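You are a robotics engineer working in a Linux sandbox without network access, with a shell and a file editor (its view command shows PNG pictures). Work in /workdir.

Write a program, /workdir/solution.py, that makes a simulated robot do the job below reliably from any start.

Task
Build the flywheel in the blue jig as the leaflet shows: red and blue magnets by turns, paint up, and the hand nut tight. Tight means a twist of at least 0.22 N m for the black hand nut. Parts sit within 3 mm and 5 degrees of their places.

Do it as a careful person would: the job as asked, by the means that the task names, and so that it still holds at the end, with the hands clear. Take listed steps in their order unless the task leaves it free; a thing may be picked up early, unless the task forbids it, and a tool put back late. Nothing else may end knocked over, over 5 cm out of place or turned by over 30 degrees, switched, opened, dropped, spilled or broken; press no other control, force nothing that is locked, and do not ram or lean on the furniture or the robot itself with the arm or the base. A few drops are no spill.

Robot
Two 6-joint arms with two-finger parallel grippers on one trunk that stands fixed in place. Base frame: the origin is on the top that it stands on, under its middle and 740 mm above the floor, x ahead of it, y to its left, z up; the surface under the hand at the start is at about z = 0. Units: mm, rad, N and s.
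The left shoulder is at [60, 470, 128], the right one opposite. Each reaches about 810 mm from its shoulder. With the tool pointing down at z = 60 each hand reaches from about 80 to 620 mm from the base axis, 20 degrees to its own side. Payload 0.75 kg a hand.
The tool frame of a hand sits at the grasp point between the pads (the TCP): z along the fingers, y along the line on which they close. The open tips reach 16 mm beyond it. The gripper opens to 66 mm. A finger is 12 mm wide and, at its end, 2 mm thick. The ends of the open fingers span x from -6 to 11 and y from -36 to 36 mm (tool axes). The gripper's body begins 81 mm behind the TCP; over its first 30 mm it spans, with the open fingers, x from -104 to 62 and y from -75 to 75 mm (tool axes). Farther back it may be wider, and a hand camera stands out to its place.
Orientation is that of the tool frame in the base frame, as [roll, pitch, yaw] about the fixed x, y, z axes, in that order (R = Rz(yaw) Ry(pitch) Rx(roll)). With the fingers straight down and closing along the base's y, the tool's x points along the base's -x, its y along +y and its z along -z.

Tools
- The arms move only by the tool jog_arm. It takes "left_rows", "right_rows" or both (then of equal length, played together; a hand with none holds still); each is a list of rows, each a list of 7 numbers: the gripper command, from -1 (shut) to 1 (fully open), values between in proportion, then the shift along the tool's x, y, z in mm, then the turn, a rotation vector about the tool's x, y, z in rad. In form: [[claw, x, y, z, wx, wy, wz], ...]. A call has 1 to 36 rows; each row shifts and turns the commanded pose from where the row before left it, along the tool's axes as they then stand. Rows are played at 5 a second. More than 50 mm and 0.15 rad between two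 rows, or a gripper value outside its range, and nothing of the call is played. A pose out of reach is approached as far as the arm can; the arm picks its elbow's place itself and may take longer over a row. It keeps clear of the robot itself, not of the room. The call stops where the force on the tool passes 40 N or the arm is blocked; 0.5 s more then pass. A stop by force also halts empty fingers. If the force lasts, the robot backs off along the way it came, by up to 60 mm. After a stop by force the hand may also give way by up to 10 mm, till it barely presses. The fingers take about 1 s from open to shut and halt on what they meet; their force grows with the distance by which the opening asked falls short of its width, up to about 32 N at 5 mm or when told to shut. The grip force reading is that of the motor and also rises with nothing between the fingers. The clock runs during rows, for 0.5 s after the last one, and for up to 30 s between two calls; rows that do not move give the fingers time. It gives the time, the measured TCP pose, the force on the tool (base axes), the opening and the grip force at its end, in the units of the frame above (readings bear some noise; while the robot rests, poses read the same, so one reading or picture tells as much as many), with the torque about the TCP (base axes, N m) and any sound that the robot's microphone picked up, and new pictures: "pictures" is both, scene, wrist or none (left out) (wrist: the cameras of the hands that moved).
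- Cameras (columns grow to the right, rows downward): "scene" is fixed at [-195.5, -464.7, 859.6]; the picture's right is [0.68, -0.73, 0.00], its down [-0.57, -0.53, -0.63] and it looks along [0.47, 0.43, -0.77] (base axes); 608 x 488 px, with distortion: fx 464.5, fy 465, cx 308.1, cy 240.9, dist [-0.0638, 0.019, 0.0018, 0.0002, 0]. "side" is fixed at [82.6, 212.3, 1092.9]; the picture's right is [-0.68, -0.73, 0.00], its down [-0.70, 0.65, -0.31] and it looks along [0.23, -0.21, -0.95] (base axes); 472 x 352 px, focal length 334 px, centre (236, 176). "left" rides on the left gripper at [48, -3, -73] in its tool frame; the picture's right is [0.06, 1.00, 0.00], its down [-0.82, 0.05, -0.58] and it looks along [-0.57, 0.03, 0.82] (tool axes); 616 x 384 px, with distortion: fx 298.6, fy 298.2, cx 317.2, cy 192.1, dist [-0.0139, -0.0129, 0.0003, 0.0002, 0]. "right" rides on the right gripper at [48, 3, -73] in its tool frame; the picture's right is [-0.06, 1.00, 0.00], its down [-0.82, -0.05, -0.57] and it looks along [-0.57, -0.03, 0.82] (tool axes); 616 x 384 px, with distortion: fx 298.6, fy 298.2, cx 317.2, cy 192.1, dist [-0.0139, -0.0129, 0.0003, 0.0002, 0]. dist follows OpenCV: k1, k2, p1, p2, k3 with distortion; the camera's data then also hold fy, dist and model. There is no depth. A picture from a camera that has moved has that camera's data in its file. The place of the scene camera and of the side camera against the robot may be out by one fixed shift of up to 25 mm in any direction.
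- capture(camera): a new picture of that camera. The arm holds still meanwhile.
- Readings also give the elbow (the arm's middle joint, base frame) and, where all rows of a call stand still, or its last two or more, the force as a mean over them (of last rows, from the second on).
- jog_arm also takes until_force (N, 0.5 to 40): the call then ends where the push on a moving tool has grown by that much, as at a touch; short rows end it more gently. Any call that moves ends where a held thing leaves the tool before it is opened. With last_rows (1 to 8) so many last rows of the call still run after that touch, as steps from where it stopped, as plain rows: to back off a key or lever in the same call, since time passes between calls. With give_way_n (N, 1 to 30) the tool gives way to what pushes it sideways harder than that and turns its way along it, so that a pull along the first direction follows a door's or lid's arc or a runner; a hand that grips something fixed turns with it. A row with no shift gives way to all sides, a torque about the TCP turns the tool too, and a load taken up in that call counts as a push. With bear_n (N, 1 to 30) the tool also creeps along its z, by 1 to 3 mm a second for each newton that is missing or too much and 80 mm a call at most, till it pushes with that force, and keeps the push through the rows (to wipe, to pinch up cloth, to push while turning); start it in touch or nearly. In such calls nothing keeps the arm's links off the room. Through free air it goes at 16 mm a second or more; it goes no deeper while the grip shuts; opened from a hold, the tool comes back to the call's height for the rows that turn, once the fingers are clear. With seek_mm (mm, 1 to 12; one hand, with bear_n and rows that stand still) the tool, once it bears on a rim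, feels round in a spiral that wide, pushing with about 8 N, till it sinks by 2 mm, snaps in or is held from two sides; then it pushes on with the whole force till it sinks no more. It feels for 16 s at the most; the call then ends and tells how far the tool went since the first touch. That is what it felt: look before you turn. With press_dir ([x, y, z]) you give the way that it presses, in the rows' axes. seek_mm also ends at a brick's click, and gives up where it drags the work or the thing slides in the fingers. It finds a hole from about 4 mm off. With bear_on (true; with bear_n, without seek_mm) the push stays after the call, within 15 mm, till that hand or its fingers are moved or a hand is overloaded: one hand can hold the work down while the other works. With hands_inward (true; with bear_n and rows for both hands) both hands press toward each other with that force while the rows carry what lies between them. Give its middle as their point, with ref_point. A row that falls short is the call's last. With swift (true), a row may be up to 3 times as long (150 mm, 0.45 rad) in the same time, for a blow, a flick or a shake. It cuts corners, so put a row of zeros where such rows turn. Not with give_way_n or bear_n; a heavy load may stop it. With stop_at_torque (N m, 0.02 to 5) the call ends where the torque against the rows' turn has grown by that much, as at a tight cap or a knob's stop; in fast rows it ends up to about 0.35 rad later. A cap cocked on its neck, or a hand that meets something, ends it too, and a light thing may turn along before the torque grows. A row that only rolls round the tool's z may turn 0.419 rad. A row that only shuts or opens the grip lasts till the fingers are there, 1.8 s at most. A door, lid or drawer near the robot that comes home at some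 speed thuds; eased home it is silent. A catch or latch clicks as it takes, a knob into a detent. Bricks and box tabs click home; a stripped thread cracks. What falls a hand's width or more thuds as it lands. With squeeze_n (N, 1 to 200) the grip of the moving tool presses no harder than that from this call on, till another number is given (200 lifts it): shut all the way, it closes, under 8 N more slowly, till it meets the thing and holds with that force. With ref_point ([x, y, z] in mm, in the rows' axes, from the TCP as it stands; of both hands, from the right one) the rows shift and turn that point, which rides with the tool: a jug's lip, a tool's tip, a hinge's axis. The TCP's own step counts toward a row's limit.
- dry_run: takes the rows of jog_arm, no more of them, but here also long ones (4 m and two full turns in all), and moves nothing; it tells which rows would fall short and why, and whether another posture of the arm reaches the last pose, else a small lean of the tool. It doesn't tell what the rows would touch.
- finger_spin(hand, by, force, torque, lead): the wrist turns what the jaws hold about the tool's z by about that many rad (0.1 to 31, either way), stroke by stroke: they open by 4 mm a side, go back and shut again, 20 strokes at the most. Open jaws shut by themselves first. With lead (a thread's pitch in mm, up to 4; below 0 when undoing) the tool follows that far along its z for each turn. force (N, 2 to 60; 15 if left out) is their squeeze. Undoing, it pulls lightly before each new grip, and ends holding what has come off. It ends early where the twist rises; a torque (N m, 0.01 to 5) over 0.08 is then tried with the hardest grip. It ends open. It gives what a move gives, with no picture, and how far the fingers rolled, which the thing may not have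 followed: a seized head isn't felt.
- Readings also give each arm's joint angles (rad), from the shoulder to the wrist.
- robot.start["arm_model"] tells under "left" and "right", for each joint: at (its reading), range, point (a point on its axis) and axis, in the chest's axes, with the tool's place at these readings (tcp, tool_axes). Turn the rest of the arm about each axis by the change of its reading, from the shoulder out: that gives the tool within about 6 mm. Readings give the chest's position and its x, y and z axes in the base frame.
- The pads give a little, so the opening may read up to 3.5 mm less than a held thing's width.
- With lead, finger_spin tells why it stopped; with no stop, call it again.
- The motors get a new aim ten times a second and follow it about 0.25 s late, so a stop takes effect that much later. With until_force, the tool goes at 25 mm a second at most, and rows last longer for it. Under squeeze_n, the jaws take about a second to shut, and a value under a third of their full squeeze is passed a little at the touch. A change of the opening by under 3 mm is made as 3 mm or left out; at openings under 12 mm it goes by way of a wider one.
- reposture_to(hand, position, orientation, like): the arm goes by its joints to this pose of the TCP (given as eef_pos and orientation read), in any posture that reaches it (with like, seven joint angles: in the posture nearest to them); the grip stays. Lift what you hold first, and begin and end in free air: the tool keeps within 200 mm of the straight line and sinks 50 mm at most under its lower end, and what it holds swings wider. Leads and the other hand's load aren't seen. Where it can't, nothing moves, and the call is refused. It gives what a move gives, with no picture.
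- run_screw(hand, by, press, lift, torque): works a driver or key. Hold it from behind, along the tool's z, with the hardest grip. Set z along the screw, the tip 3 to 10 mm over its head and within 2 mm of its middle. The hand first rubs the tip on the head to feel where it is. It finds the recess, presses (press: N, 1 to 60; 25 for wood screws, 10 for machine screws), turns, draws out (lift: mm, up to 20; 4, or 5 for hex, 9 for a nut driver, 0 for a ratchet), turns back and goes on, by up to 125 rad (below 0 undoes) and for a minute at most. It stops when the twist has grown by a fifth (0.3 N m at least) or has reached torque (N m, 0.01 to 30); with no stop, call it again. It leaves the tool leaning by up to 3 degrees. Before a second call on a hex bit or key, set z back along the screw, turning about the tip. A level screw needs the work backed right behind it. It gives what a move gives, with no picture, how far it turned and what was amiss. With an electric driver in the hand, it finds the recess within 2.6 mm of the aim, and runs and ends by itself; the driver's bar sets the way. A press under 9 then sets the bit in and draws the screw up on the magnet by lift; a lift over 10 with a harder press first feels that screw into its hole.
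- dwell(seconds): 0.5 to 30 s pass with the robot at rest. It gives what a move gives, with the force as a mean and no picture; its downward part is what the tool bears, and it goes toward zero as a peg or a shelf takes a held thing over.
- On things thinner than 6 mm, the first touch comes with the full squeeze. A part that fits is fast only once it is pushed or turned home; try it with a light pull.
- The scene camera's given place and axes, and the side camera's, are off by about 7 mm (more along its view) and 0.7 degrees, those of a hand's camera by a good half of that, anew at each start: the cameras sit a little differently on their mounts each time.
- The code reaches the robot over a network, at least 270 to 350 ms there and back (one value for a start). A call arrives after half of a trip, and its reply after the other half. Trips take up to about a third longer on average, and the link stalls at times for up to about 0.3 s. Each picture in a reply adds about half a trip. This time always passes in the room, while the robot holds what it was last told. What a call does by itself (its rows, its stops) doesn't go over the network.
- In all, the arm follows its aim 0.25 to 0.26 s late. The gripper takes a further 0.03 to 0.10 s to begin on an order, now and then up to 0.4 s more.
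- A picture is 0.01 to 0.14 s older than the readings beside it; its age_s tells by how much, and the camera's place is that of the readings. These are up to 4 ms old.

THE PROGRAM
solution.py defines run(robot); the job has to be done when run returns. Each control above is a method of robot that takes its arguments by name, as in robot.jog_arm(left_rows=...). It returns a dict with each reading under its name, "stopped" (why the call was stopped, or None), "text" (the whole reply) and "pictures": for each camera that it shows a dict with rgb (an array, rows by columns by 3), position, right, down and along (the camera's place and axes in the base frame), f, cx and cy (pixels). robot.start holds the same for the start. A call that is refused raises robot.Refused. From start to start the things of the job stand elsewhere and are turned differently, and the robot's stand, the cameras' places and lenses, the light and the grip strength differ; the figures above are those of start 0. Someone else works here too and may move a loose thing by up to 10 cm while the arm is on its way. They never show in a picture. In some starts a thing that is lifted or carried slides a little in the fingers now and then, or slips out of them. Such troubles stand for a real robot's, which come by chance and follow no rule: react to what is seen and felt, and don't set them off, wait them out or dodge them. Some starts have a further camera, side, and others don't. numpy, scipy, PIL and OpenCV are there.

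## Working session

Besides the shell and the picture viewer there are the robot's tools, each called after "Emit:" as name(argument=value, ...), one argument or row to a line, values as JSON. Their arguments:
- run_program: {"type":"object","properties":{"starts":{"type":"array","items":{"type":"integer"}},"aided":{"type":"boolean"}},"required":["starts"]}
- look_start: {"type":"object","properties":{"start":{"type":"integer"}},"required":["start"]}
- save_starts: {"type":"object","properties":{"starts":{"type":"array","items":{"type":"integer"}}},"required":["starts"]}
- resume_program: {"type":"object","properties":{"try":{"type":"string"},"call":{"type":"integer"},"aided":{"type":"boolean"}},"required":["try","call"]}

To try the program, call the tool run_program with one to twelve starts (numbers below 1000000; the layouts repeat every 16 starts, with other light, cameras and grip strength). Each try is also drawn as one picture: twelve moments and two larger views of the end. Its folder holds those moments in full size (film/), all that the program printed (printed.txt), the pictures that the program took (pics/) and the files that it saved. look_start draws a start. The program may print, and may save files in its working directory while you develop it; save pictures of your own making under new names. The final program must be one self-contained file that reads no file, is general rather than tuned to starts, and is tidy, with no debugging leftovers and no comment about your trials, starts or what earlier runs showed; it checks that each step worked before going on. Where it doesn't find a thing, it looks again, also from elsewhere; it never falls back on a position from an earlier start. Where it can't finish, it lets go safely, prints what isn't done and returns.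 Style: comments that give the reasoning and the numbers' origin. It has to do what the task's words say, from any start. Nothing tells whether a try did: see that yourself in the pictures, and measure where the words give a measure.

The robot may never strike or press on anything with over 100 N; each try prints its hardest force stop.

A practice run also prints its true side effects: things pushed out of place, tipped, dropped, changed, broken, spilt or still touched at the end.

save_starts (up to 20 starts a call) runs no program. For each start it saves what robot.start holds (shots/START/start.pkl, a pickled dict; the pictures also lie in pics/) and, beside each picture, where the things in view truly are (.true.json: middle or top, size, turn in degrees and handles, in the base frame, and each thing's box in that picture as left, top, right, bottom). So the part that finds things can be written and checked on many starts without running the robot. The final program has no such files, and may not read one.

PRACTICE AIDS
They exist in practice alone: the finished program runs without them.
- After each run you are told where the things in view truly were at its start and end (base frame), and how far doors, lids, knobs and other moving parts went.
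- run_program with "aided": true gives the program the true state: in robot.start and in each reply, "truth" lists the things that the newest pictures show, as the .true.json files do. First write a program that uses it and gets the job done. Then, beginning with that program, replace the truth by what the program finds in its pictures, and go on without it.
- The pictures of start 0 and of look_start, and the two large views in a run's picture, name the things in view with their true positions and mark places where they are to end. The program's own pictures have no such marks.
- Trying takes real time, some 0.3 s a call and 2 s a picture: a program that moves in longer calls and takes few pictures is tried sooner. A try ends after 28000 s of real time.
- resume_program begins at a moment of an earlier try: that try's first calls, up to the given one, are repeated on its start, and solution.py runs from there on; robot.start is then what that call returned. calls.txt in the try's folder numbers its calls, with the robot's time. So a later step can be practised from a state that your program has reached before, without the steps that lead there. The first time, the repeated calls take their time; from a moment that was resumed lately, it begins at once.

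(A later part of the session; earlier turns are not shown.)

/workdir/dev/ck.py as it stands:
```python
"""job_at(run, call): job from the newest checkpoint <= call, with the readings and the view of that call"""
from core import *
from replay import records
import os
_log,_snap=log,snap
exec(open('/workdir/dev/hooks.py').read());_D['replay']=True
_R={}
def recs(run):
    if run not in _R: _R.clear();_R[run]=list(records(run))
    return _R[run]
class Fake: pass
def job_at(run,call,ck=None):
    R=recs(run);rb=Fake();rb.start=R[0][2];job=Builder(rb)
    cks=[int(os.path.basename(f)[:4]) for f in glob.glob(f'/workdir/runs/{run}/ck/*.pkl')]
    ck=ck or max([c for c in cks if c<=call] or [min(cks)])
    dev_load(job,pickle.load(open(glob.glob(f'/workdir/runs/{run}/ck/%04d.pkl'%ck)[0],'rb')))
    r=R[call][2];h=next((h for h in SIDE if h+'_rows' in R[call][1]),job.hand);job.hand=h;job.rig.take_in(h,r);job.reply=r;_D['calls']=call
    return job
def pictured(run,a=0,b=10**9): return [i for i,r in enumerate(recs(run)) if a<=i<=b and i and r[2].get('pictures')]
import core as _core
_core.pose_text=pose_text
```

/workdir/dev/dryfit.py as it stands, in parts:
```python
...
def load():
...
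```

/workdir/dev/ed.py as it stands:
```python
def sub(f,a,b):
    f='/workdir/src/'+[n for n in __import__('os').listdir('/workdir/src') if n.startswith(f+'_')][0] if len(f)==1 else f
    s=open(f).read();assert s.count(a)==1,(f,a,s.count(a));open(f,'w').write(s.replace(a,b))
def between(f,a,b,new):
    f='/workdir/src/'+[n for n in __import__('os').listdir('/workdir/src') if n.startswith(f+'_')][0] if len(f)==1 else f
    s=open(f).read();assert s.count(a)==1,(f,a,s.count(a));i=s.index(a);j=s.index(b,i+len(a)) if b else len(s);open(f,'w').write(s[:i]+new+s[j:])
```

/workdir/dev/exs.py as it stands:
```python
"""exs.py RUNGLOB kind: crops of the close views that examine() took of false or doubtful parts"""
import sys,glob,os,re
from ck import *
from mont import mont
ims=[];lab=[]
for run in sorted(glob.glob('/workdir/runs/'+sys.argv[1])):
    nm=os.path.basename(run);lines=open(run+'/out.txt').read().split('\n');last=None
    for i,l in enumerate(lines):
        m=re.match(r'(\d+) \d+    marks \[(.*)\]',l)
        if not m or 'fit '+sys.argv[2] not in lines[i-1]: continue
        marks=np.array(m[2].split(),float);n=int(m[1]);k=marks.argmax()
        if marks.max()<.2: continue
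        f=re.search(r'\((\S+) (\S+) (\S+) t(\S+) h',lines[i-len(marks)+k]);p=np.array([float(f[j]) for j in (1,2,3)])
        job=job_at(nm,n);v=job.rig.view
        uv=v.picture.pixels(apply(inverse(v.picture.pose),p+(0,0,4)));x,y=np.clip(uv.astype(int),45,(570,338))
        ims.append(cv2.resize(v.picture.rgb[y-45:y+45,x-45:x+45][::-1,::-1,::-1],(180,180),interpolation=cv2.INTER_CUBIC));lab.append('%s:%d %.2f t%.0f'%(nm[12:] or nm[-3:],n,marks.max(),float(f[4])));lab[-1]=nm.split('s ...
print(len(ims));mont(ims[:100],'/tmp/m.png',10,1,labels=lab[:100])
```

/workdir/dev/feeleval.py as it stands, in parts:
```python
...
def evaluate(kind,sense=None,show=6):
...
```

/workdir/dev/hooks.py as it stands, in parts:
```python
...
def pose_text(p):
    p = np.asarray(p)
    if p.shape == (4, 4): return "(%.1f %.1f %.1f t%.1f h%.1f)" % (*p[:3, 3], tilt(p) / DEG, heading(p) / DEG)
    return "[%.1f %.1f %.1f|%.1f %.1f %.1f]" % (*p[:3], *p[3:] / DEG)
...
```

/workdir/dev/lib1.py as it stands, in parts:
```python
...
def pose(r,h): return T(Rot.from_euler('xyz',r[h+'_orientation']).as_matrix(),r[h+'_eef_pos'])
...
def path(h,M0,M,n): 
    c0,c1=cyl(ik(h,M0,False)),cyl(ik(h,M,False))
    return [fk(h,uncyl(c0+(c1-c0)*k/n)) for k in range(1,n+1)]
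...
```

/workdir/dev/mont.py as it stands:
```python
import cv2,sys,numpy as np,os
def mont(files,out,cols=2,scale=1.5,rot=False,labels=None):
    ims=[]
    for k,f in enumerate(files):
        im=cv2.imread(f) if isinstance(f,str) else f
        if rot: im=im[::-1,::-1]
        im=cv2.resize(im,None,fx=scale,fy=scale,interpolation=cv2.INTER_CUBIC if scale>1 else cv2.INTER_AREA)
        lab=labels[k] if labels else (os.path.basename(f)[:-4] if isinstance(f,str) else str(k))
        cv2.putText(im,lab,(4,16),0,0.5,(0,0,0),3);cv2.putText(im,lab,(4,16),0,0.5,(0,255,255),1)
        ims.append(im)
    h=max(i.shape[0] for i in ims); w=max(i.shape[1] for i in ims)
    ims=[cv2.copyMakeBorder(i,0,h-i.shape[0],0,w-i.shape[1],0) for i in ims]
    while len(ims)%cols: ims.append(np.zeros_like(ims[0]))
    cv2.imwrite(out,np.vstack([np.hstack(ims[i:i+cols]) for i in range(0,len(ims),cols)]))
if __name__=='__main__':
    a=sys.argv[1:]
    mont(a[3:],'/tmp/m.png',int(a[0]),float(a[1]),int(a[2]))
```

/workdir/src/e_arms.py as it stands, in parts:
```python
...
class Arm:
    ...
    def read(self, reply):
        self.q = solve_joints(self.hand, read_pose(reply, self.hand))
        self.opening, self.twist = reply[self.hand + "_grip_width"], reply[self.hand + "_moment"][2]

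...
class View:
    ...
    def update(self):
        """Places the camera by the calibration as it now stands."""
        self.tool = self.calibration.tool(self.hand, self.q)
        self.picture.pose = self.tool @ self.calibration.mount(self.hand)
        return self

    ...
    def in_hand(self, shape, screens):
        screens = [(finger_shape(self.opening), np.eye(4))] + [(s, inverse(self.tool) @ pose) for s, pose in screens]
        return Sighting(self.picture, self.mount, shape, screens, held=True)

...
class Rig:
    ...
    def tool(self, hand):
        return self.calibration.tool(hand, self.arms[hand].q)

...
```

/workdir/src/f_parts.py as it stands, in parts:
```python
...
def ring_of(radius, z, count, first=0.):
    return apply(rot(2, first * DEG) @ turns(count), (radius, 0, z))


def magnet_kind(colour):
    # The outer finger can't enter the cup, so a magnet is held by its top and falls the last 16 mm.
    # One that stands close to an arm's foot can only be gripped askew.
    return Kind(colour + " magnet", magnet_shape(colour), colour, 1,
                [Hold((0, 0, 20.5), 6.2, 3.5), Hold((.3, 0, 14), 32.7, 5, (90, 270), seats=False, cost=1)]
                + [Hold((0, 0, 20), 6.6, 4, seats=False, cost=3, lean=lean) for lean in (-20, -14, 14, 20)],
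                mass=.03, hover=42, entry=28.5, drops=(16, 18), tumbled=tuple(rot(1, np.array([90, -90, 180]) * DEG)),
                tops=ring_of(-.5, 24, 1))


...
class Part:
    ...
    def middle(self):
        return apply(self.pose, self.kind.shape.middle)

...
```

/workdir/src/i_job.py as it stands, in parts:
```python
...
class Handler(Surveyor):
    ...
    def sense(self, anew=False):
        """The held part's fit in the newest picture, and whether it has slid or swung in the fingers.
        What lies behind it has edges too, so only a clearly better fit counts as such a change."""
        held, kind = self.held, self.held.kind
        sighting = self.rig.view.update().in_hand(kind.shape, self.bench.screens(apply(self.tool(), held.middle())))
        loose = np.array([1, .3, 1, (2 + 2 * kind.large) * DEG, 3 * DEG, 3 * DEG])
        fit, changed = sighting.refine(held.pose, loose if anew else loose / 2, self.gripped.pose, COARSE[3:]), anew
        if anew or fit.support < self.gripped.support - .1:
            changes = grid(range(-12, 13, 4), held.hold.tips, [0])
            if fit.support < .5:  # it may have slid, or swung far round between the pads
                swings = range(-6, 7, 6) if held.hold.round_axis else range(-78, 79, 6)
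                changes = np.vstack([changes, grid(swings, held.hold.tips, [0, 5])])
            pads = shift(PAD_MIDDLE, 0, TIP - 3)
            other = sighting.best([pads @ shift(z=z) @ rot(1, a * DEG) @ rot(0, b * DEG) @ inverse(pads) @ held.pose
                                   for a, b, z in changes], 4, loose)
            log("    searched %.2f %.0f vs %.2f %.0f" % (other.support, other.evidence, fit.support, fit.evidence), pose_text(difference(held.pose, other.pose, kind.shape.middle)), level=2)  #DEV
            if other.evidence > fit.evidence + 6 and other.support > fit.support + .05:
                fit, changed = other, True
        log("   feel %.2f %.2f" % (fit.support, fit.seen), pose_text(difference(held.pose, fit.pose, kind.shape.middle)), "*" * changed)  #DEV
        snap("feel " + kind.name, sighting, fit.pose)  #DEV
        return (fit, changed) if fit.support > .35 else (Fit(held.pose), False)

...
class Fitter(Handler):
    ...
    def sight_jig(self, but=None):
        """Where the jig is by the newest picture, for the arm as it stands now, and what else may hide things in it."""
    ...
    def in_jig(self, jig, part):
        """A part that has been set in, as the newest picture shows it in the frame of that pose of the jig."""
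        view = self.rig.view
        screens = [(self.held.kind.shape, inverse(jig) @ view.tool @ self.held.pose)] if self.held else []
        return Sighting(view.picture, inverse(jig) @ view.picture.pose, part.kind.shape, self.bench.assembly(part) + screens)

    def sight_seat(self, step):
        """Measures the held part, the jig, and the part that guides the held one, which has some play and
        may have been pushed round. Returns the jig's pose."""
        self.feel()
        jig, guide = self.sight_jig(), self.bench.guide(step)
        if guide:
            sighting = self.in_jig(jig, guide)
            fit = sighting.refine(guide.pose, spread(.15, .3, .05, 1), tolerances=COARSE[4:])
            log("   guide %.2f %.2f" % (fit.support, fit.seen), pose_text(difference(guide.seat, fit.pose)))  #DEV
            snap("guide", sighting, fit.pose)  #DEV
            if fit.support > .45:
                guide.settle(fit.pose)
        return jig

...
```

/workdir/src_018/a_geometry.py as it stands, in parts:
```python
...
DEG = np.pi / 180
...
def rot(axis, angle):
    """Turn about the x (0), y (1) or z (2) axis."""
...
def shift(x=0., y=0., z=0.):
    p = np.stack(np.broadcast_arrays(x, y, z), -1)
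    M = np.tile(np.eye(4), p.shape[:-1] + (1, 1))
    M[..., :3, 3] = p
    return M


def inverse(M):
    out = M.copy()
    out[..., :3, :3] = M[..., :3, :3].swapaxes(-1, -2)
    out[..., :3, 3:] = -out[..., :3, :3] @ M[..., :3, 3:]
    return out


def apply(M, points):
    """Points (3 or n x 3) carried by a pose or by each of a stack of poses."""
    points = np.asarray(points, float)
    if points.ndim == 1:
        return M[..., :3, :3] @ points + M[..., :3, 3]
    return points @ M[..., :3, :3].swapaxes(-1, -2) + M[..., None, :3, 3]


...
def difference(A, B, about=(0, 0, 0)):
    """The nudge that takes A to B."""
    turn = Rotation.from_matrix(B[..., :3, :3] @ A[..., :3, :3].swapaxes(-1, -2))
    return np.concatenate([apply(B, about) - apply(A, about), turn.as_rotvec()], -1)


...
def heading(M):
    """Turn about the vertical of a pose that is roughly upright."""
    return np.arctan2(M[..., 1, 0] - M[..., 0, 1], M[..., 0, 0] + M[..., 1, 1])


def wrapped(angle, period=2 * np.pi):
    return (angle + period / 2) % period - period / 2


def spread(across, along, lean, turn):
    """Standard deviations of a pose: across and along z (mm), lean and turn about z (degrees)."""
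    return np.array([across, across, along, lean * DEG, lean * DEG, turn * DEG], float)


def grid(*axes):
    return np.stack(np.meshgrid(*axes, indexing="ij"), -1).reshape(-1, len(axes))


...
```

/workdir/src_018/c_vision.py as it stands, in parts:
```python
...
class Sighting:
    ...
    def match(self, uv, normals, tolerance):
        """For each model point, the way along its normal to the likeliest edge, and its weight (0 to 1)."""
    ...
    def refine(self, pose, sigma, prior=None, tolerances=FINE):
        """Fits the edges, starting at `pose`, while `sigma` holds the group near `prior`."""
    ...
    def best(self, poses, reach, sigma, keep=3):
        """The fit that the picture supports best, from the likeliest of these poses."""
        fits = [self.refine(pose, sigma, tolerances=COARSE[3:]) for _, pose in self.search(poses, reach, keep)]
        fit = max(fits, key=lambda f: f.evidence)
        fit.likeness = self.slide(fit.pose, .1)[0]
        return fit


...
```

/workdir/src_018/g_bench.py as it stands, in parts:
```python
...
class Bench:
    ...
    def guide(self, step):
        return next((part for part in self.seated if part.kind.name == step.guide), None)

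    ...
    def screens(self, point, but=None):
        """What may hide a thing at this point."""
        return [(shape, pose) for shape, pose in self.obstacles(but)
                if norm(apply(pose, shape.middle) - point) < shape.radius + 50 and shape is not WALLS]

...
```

```bash
cd /workdir/dev; export OMP_NUM_THREADS=1; cat > /tmp/v1.py <<'E'
from feeleval import *
def make(w0,margin,dsup,verbose=False):
  def sense(self, anew=False):
        held, kind = self.held, self.held.kind
        sighting = self.rig.view.update().in_hand(kind.shape, self.bench.screens(apply(self.tool(), held.middle())))
        loose = np.array([1, .3, 1, (2 + 2 * kind.large) * DEG, 3 * DEG, 3 * DEG])
        ev=lambda f:(f.support-w0)*f.evidence/(f.support-.3+1e-9)
        fit, changed = sighting.refine(held.pose, loose if anew else loose / 2, self.gripped.pose, COARSE[3:]), anew
        if anew or fit.support < self.gripped.support - .1:
            pads = shift(PAD_MIDDLE, 0, TIP - 3)
            for slide,sw in ((0,range(-12,13,4)),(3,range(-24,25,6)),(6,range(-24,25,6))) + ((0,range(-78,79,6)),(5,range(-78,79,6)))*bool(fit.support<.5):
                other = sighting.best([pads @ shift(z=slide) @ rot(1, a * DEG) @ inverse(pads) @ held.pose for a in sw], 4, loose,2)
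                if ev(other) > ev(fit) + margin and other.support > fit.support + dsup:
                    if verbose: print('   ',slide,'%.2f %.1f > %.2f %.1f'%(other.support,ev(other),fit.support,ev(fit)),pose_text(difference(held.pose,other.pose,kind.shape.middle)))
                    fit, changed = other, True
        return (fit, changed) if fit.support > .35 else (Fit(held.pose), False)
  return sense
for args in ((.55,1.5,.05,True),):
  for k in ('magnet','rivet'): print(args,'\n'.join(evaluate(k,make(*args))))
E
python3 - < /tmp/v1.py | cut -c1-150 | head -70
```

```text
    0 0.71 9.5 > 0.61 3.6 [0.6 0.1 -0.9|-0.7 5.9 0.1]
    0 0.67 7.0 > 0.62 3.5 [0.2 0.1 -0.6|-0.3 -1.8 -0.8]
    6 0.69 4.9 > 0.60 3.4 [-0.5 0.3 7.8|0.2 -22.5 -1.1]
    0 0.54 -0.6 > 0.48 -2.6 [-1.4 0.2 -2.0|1.8 4.3 -1.6]
    0 0.51 -1.5 > 0.46 -5.6 [-4.5 0.4 0.4|-0.7 -45.8 -0.1]
    0 0.46 -3.6 > 0.40 -6.0 [-0.3 0.5 0.4|-1.0 0.1 2.4]
    3 0.52 -1.0 > 0.46 -3.6 [1.5 0.7 2.4|-1.5 16.2 2.9]
    6 0.53 -0.8 > 0.48 -4.6 [-4.0 -0.3 4.6|1.1 -7.0 0.0]
    5 0.50 -1.9 > 0.41 -5.1 [-5.8 0.2 1.4|-0.0 -30.0 2.4]
    6 0.66 4.6 > 0.60 2.7 [-2.5 0.2 5.5|1.6 -20.2 -1.5]
    0 0.55 0.2 > 0.49 -2.2 [0.9 -0.4 -3.3|-0.7 15.1 1.0]
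    0 0.64 4.3 > 0.55 0.2 [1.6 -0.5 -3.8|-0.2 18.6 1.3]
    3 0.74 6.0 > 0.62 4.0 [-1.7 0.2 4.2|-0.7 -24.1 0.5]
    6 0.84 8.8 > 0.74 6.0 [-1.5 -0.2 6.4|-0.3 -9.9 -0.2]
    0 0.73 5.2 > 0.57 0.6 [-2.3 -0.1 0.5|0.5 -10.2 -0.1]
    3 0.53 -0.6 > 0.46 -2.9 [-0.5 0.3 2.0|0.2 -7.4 -2.4]
    0 0.62 2.7 > 0.54 -0.2 [0.1 0.1 -0.8|-0.2 -8.7 -1.8]
    3 0.65 3.8 > 0.57 1.4 [-2.6 -0.4 2.9|1.3 -5.9 0.2]
    3 0.69 3.5 > 0.61 2.0 [-2.4 -0.1 2.3|0.3 -7.5 0.2]
magnet 311 tilt err mean 2.26; >4: 32 >8: 20 >15: 16 50s
(0.55, 1.5, 0.05, True) 104 198:23/-8 199:17/-7 200:18/-7 201:17/-7 202:17/-6
104 225:1/1 226:45/1 227:46/1 228:31/-2 229:29/-2 230:29/-2 231:29/-1 232:29/-1 233:29/-2
104 258:0/1 259:7/-5 260:7/-5 261:37/-6 262:37/-6
109 227:0/1 228:1/0 229:-0/1 230:19/-5 231:1/-1
109 252:1/1 253:0/-0 254:0/0 255:-1/0 256:-2/-0 257:-2/0 258:-1/0 259:4/-1 260:3/-0
111 360:-0/-2 361:0/1 362:0/-0 363:-0/1 364:9/1
98 284:-0/1 286:-1/-0 287:6/-2 288:7/-2 289:7/-3
    0 0.66 3.9 > 0.59 2.1 [-3.2 0.1 0.1|-1.0 -14.5 -0.4]
    3 0.72 6.3 > 0.66 3.9 [-4.5 -0.2 1.6|-0.3 -17.7 -0.1]
    3 0.77 8.0 > 0.65 5.4 [-5.2 -0.1 0.7|-0.2 -27.4 -0.3]
    6 0.82 6.4 > 0.65 3.6 [-0.7 -0.5 5.6|0.5 12.5 0.4]
    0 0.74 6.8 > 0.53 -0.7 [-3.1 -0.1 0.6|0.1 -12.6 0.1]
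    3 0.82 9.7 > 0.74 6.8 [-3.7 -0.2 1.9|0.5 -12.3 0.3]
    3 0.80 7.6 > 0.66 5.9 [-5.0 -0.2 0.3|0.5 -25.6 0.4]
    0 0.59 1.3 > 0.53 -0.7 [-0.9 -0.1 0.6|0.1 -0.4 0.1]
    3 0.66 4.0 > 0.59 1.3 [2.0 -0.1 2.3|0.1 17.4 0.1]
    0 0.75 8.0 > 0.67 6.4 [-2.2 -0.1 0.4|0.1 -13.8 -0.0]
    0 0.74 11.8 > 0.68 7.7 [0.7 -0.1 -0.2|0.5 4.4 -0.1]
    0 0.77 8.6 > 0.70 6.9 [-1.8 -0.0 -0.8|0.1 -13.8 0.1]
    3 0.59 1.6 > 0.47 -4.6 [-3.3 -0.1 1.4|0.2 -16.6 0.1]
    0 0.67 3.8 > 0.48 -2.4 [-2.2 -0.1 -2.0|0.5 -13.6 0.5]
    0 0.55 0.2 > 0.50 -1.5 [4.5 0.0 1.6|-0.2 28.6 -0.1]
    3 0.81 7.8 > 0.57 1.2 [-5.2 -0.1 0.2|0.3 -26.1 0.2]
    0 0.77 6.6 > 0.66 3.9 [-0.6 -0.0 -0.1|-0.2 -3.1 -0.2]
    3 0.70 5.2 > 0.55 0.1 [-5.7 0.2 1.1|-0.4 -25.6 -0.3]
    3 0.68 4.2 > 0.60 1.7 [-2.0 -0.2 1.8|0.2 -4.4 0.2]
    3 0.63 2.7 > 0.43 -6.9 [-4.9 -0.1 1.1|0.5 -18.3 0.2]
    0 0.70 4.2 > 0.46 -3.2 [-0.9 0.0 -0.8|-0.2 -11.9 -0.2]
    0 0.67 4.9 > 0.59 1.5 [-2.5 -0.0 0.3|-0.2 -15.4 0.0]
    0 0.74 9.3 > 0.61 3.8 [-1.8 0.2 -0.1|-1.1 -12.8 -0.3]
    0 0.71 7.1 > 0.59 2.5 [-2.0 -0.0 -0.7|0.5 -14.2 0.2]
    3 0.87 8.8 > 0.65 5.5 [-5.1 0.1 0.6|-0.5 -24.7 -0.3]
    0 0.76 5.9 > 0.64 3.3 [-0.6 -0.0 -0.5|-0.0 -3.9 -0.0]
    3 0.72 5.5 > 0.60 2.9 [-4.6 0.1 1.8|-0.2 -26.4 -0.1]
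    0 0.67 1.8 > 0.00 -0.6 [-8.4 -0.5 -2.5|-0.1 -61.5 -0.1]
    3 0.68 4.6 > 0.50 -2.8 [-5.3 -0.2 1.8|0.6 -19.6 0.3]
    6 0.84 9.9 > 0.76 7.7 [-5.7 -0.2 3.2|0.5 -18.9 0.2]
    3 0.81 7.8 > 0.66 6.2 [-4.5 -0.1 0.3|0.3 -23.7 0.2]
    3 0.78 7.9 > 0.65 3.3 [1.8 -0.0 3.2|0.3 18.1 0.1]
    3 0.81 9.5 > 0.68 7.1 [-4.6 -0.1 1.0|0.3 -18.4 0.1]
    0 0.80 7.6 > 0.65 3.6 [-0.4 0.0 -0.8|-0.1 -8.4 -0.1]
    0 0.73 7.5 > 0.60 2.8 [-1.6 -0.1 -0.9|0.6 -13.4 0.3]
    3 0.66 4.0 > 0.56 0.4 [-5.2 -0.2 0.6|0.2 -26.1 0.2]
    0 0.68 6.0 > 0.59 2.3 [-1.1 -0.1 -0.2|0.6 -6.4 0.1]
    3 0.80 8.7 > 0.61 3.3 [-4.8 -0.1 1.9|0.3 -17.8 0.2]
    3 0.74 6.9 > 0.61 3.5 [-4.3 -0.1 2.5|0.1 -14.3 -0.1]
    0 0.72 6.2 > 0.63 3.2 [-0.6 -0.0 -0.3|-0.0 -4.2 -0.0]
    0 0.70 8.3 > 0.65 5.4 [0.1 0.5 0.4|-2.2 0.5 2.4]
    3 0.76 6.7 > 0.64 4.8 [-5.4 -0.1 0.5|1.0 -24.8 0.7]
    3 0.79 8.7 > 0.65 5.7 [-4.5 -0.2 1.3|0.0 -17.4 0.0]
```

```bash
cd /workdir/dev; export OMP_NUM_THREADS=1; python3 - <<'E'
from ed import *
between('i','            changes = grid(range(-12, 13, 4), held.hold.tips, [0])','        log("   feel %.2f','''            def shifted(swings, slides):
                pads = shift(PAD_MIDDLE, 0, TIP - 3)
                return sighting.best([pads @ shift(z=z) @ rot(1, a * DEG) @ rot(0, b * DEG) @ inverse(pads) @ held.pose
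                                      for a, b, z in grid(swings, held.hold.tips, slides)], 4, loose)

            others = [shifted(range(-12, 13, 4), [0])]
            if fit.support < .5:  # it may have slid, or swung far round between the pads
                others.append(shifted(range(-6, 7, 6) if held.hold.round_axis else range(-78, 79, 6), [0, 5]))
            other = max(others, key=lambda f: f.evidence)
            log("    searched %.2f %.0f vs %.2f %.0f" % (other.support, other.evidence, fit.support, fit.evidence), pose_text(difference(held.pose, other.pose, kind.shape.middle)), level=2)  #DEV
            if other.evidence > fit.evidence + 6 and other.support > fit.support + .05:
                fit, changed = other, True
            # A magnet shows little but its top, and less of that once it has slid, so the share of its edges decides.
            for slide in (3, 6) * (kind.name.endswith("magnet") and fit.support < .75):
                other = shifted(range(-18, 19, 6), [slide])
                if other.support > max(fit.support + .15, .78) or changed and other.support > max(fit.support + .05, .8):
                    fit, changed = other, True
''')
sub('i',' or changed and other.support > max(fit.support + .05, .8):',':')
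sub('f','''                tops=ring_of(-.5, 24, 1))''','''                tops=ring_of(-.5, 24, 1), patience=7)''')
E
python3 feeleval.py magnet rivet; python3 - <<'E'
import pickle,numpy as np
EP=pickle.load(open('/tmp/feelset.pkl','rb'))
import collections
d=collections.defaultdict(list)
for nm,n0,p,fr in EP:
    if abs(fr[0]['opening']-5.1)<.6: d[nm[9:]].append(fr[0]['sup'])
for k,v in d.items(): print(k,v)
E
```

```text
100 [0.75, 0.84, 0.83, 0.7, 0.76, 0.76, 0.85, 0.74, 0.77]
102 [0.77, 0.77, 0.66]
104 [0.6, 0.59, 0.59, 0.83, 0.63, 0.64, 0.57, 0.77]
109 [0.74, 0.62, 0.74, 0.76, 0.59, 0.62, 0.73]
110 [0.75, 0.79, 0.78, 0.73, 0.86, 0.76, 0.79, 0.75, 0.78]
111 [0.78, 0.69, 0.77, 0.74, 0.66, 0.65, 0.67, 0.76, 0.74, 0.75, 0.7, 0.72, 0.71, 0.72, 0.78]
98 [0.65, 0.7, 0.76, 0.72, 0.81, 0.69, 0.91]Traceback (most recent call last):
  File "/workdir/dev/feeleval.py", line 26, in <module>
    for k in sys.argv[1:]: print('\n'.join(evaluate(k)))
                                           ~~~~~~~~^^^
  File "/workdir/dev/feeleval.py", line 18, in evaluate
    job.feel(anew=k==0);P=f['tool']@job.held.pose
    ~~~~~~~~^^^^^^^^^^^
  File "/workdir/src/i_job.py", line 276, in feel
    fit, changed = self.sense(anew)
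                   ~~~~~~~~~~^^^^^^
  File "/workdir/src/i_job.py", line 266, in sense
    for slide in (3, 6) * (kind.name.endswith("magnet") and fit.support < .75):
                 ~~~~~~~^~~~~~~~~~~~~~~~~~~~~~~~~~~~~~~~~~~~~~~~~~~~~~~~~~~~~~
TypeError: can't multiply sequence by non-int of type 'numpy.bool'
```

```bash
cd /workdir/dev; export OMP_NUM_THREADS=1; python3 - <<'E'
from ed import *
sub('i','''(3, 6) * (kind.name.endswith("magnet") and fit.support < .75):''','''(3, 6) if kind.name.endswith("magnet") and fit.support < .75 else ():''')
E
python3 feeleval.py magnet rivet
```

```text
magnet 311 tilt err mean 0.76; >4: 8 >8: 4 >15: 3 59s
109 252:0/1 253:0/-0 254:0/0 255:-1/1 256:-2/-0 257:-2/0 258:-1/0 259:-6/0 260:-8/0
rivet 366 tilt err mean 0.75; >4: 5 >8: 3 >15: 2 24s
104 129:-0/0 131:1/-1 132:9/1 135:8/0 137:0/-1
99 220:22/2 221:-26/1
```

```bash
cd /workdir/dev; export OMP_NUM_THREADS=1; cat > cageeval.py <<'E'
from ck import *
import re
rows=[]
for run in sorted(glob.glob('/workdir/runs/018_*')):
    nm=os.path.basename(run);lines=open(run+'/out.txt').read().split('\n');R=recs(nm);step=None;N=[]
    for l in lines:
        m=re.match(r'\d+ \d+ PART (\w+ ?\w*) \d',l)
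        if m: step=m[1]
        m=re.match(r'(\d+) \d+    guide ',l)
        if m and step and 'magnet' in step: N.append(int(m[1]))
    for n in N[::2]:
        T=[t for t in R[n][2].get('truth',[]) if 'cage' in t['name']]
        job=job_at(nm,n)
        if not T or not job.held: continue
        b=job.bench;jig=job.sight_jig();guide=b.guide(STEPS[4]);tr=wrapped(T[0]['yaw']-heading(b.jig())/DEG-heading(guide.seat)/DEG,45)
        s=job.in_jig(jig,guide);res=[]
        yaw=lambda f:heading(inverse(guide.seat)@f.pose)/DEG
        f0=s.refine(guide.pose,spread(.15,.3,.05,1),tolerances=COARSE[4:])
        starts=guide.pose@rot(2,np.arange(-4.5,4.6,1.5)*DEG)
        F=[s.refine(p,spread(.15,.3,.05,1),tolerances=COARSE[5:]) for p in starts];f1=max(F,key=lambda f:f.evidence)
        mags=[p for p in b.seated if 'magnet' in p.kind.name]
        s.members=s.members+[(p.kind.shape,inverse(guide.pose)@p.pose) for p in mags];s.screens=[(sh,po) for sh,po in s.screens if all(sh is not p.kind.shape or not np.allclose(po,p.pose) for p in mags)]
        G=[s.refine(p,spread(.15,.3,.05,1),tolerances=COARSE[5:]) for p in starts];f2=max(G,key=lambda f:f.evidence)
        rows.append((nm[9:],n,len(mags),tr,yaw(f0),yaw(f1),yaw(f2),f1.evidence-f0.evidence,f2.evidence-G[3].evidence))
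pickle.dump(rows,open('/tmp/cage.pkl','wb'))
for nm in sorted({r[0] for r in rows}):
    A=np.array([r[1:] for r in rows if r[0]==nm]);e=A[:,3:6]-A[:,2:3];e-=np.median(e[:,0]) if nm!='111' else 0
    print(nm,len(A),'truth',A[:,2].min().round(1),A[:,2].max().round(1),'rms',np.sqrt((e**2).mean(0)),'>1.5',(abs(e)>1.5).sum(0))
    for a,x in zip(A,e):
        if abs(x).max()>1.5: print('    ',a)
E
python3 cageeval.py | head -60
```

```text
100 11 truth -1.5 5.5 rms [4.01 1.14 1.11] >1.5 [5 1 1]
     [194.     0.     5.52  -1.02   5.35   5.35   9.4    9.42]
     [199.     0.     5.52  -0.78   5.3    5.3    4.36   4.64]
     [204.     0.     5.52   0.59   5.55   5.55   7.58   7.45]
     [209.     0.     3.52  -0.42   5.     5.     4.35   4.29]
     [228.     1.     2.52  -0.08   2.21   2.21  10.45  10.58]
     [270.     4.    -0.48   0.34   1.09  -1.56   4.39   3.91]
     [292.     5.     0.52   1.64  -0.2   -0.1    1.99   2.81]
102 3 truth -0.2 1.8 rms [1.01 1.02 1.23] >1.5 [1 1 1]
     [183.     1.    -0.19   0.68   0.71   0.71   0.07   0.07]
104 9 truth -0.0 1.0 rms [0.37 0.77 0.83] >1.5 [0 1 1]
     [274.     5.     0.98   2.    -0.27   4.01   1.61   2.41]
109 13 truth -0.9 1.1 rms [0.8  1.13 2.19] >1.5 [0 1 6]
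     [256.     5.    -0.94  -0.68   1.15  -3.     1.44   1.78]
     [260.     5.    -0.94  -0.47  -1.93  -3.1    2.51   3.22]
     [266.     5.    -0.94  -1.05  -1.73  -3.74   4.57   6.18]
     [272.     5.    -0.94  -0.15  -1.81  -3.26   2.03   6.57]
     [278.     5.     0.06  -0.69   1.27  -3.66   1.96   5.49]
     [302.     6.     0.06   0.58   0.58  -4.31  -0.1    3.42]
110 8 truth -0.7 1.3 rms [0.24 1.16 0.96] >1.5 [0 3 2]
     [323.     2.     0.28   0.66  -1.14  -1.14   0.33   0.35]
     [359.     4.     0.28   0.94  -0.95   1.1   -0.01   0.  ]
     [398.     7.     1.28   2.29   0.42   0.4    2.13   0.45]
111 19 truth -0.4 2.6 rms [2.19 1.52 1.05] >1.5 [8 7 4]
     [266.     3.     2.61   0.12   0.03   2.84   3.65   2.64]
     [274.     3.     2.61  -1.94   1.95   3.76   8.21   6.69]
     [282.     3.     2.61  -1.53   3.56   3.66   9.83  11.59]
     [290.     3.     1.61   1.28   3.43   3.51   7.9   19.08]
     [298.     3.     1.61   1.14   1.39   3.39   8.87  18.55]
     [306.     3.     1.61   1.22   3.31   3.39   0.69  14.11]
     [333.     3.     1.61  -1.57   1.42   1.45   6.71  10.29]
     [341.     3.     1.61  -1.69   1.51   1.65   8.98   6.78]
     [347.     3.     1.61  -1.86   1.35   1.42   8.58   9.69]
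     [362.     3.     1.61  -0.22   3.54   1.39   6.93   4.41]
     [375.     4.     0.61   2.02   2.3    2.35   4.53   5.1 ]
     [387.     5.     0.61   2.2    2.19   0.42   1.05   7.44]
     [432.     6.     0.61   1.81   4.53   1.6    0.55   0.  ]
98 7 truth -0.6 1.4 rms [0.52 1.11 1.08] >1.5 [0 2 1]
     [198.     1.    -0.6   -0.95   0.53   0.53   0.7    1.39]
     [251.     5.    -0.6   -2.04  -0.06  -1.65   0.99   0.  ]
```

```bash
cd /workdir/dev; export OMP_NUM_THREADS=1; python3 - <<'E'
from ed import *
sub('i','''            fit = sighting.refine(guide.pose, spread(.15, .3, .05, 1), tolerances=COARSE[4:])
''','''            # A rib's ridge and eaves look alike and lie 3 degrees apart, so a clearly better fit aside wins.
            angles = np.array([0, -1.5, 1.5, -3, 3, -4.5, 4.5, -6, 6][:9 if guide.kind.name == "cage" else 1]) * DEG
            fits = [sighting.refine(pose, spread(.15, .3, .05, 1), tolerances=COARSE[4:]) for pose in guide.pose @ rot(2, angles)]
            fit = max(fits, key=lambda f: f.evidence + 3 * (f is fits[0]))
''')
E
sed -n '/^RACK_TOP, FLANGE_TOP/,/^LEAFLET/p' ../src/b_shapes.py; sed -n '/^JIG = /,/^CUP/p' ../src/b_shapes.py | head -16; python3 exs.py '018*' rivet
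```

```text
RACK_TOP, FLANGE_TOP = 14., 5.
SLOTS, SOCKETS = grid([-63, -21, 21, 63], [-28, 28]), grid([-40, 0, 40], [-18, 18])
MAGNET_RACK = rack_shape(75, 52, [rectangle(x - 4.5, x + 4.5, y - 17.1, y + 17.1, RACK_TOP, 5) for x, y in SLOTS])
RIVET_RACK = rack_shape(52.1, 30, [arc(3.2, RACK_TOP, x, y, step=1.8) for x, y in SOCKETS])


def leaflet_shape(lean=30 * DEG, half=210., height=310.):
    """The board on its wedge; the origin is the middle of its foot, x points away from the reader.
    Its marks are the frame, the panels' lines and the dark blue jigs in the last two panels."""
    board = rot(1, lean)

    def strokes(*corners):
        return carried(board, np.vstack([line((0, *a), (0, *b), 7) for a, b in zip(corners, corners[1:])]))

    edges = [strokes((half, 185), (half, 0), (-half, 0), (-half, 185)), strokes((-5.4, 36), (-68.7, 13.4), (-96.5, 60)),
             strokes((-118, 11.4), (-186.7, 11.4), (-186.7, 80), (-118, 80), (-118, 11.4))]
    edges += [strokes((y, 7), (y, 181)) for y in (-101, 0, 101)] + [strokes((-202, z), (202, z)) for z in (94, 181)]
    blue = np.vstack([grid([0], [-124, -181], [18, 31, 60, 74]), [(0, -20, 37), (0, -64, 22), (0, -78, 41), (0, -88, 57)]])
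    wedge = [(0, 0, -1, 0), (0, 0, 1, height * np.cos(lean)), (1, 0, 0, 190), (0, 1, 0, half), (0, -1, 0, half),
             (-np.cos(lean), 0, np.sin(lean), 0)]
    shape = Shape([(wedge, ANY_RADIUS)], edges, spots={"blue": apply(board, blue)})
    shape.corners = np.vstack([apply(board, grid([0], [-half, half], [0, height])), grid([190], [-half, half], [0])])
    return shape


LEAFLET = leaflet_shape()
JIG = Shape(
    [block(-80, 80, -80, 80, 0, PLATE_TOP), tube(0, 59.1, 0, DISC_TOP), tube(0, 12.8, 0, DISC_TOP + 3),
     tube(0, 8.5, 0, SHAFT_TOP - 2), tube(0, 4, 0, STUD_TOP - 1), tube(0, 3, 0, STUD_TOP),
     block(-11.2, 0, -2, 2, 0, DISC_TOP + 21)],
    [rectangle(-79.9, 79.9, -79.9, 79.9, PLATE_TOP, 6), arc(59.1, DISC_TOP, step=4), rivet_holes(3.8, DISC_TOP),
     arc(3, STUD_TOP, step=1.5)],
    [(4, SHAFT_TOP + 3, STUD_TOP - 2)],
    spots={"blue": np.vstack([rectangle(-72, 72, -72, 72, PLATE_TOP, 24), repeated(arc(78, PLATE_TOP, span=(.6, 1), step=10), 4)])})
JIG.corners = np.vstack([JIG.corners, grid([-80, 80], [-80, 80], [0]), (0, 0, STUD_TOP)])

PIN_HOLES = repeated(arc(2.45, 4, 39.2, step=1), 2)
CUP = Shape(
141
```

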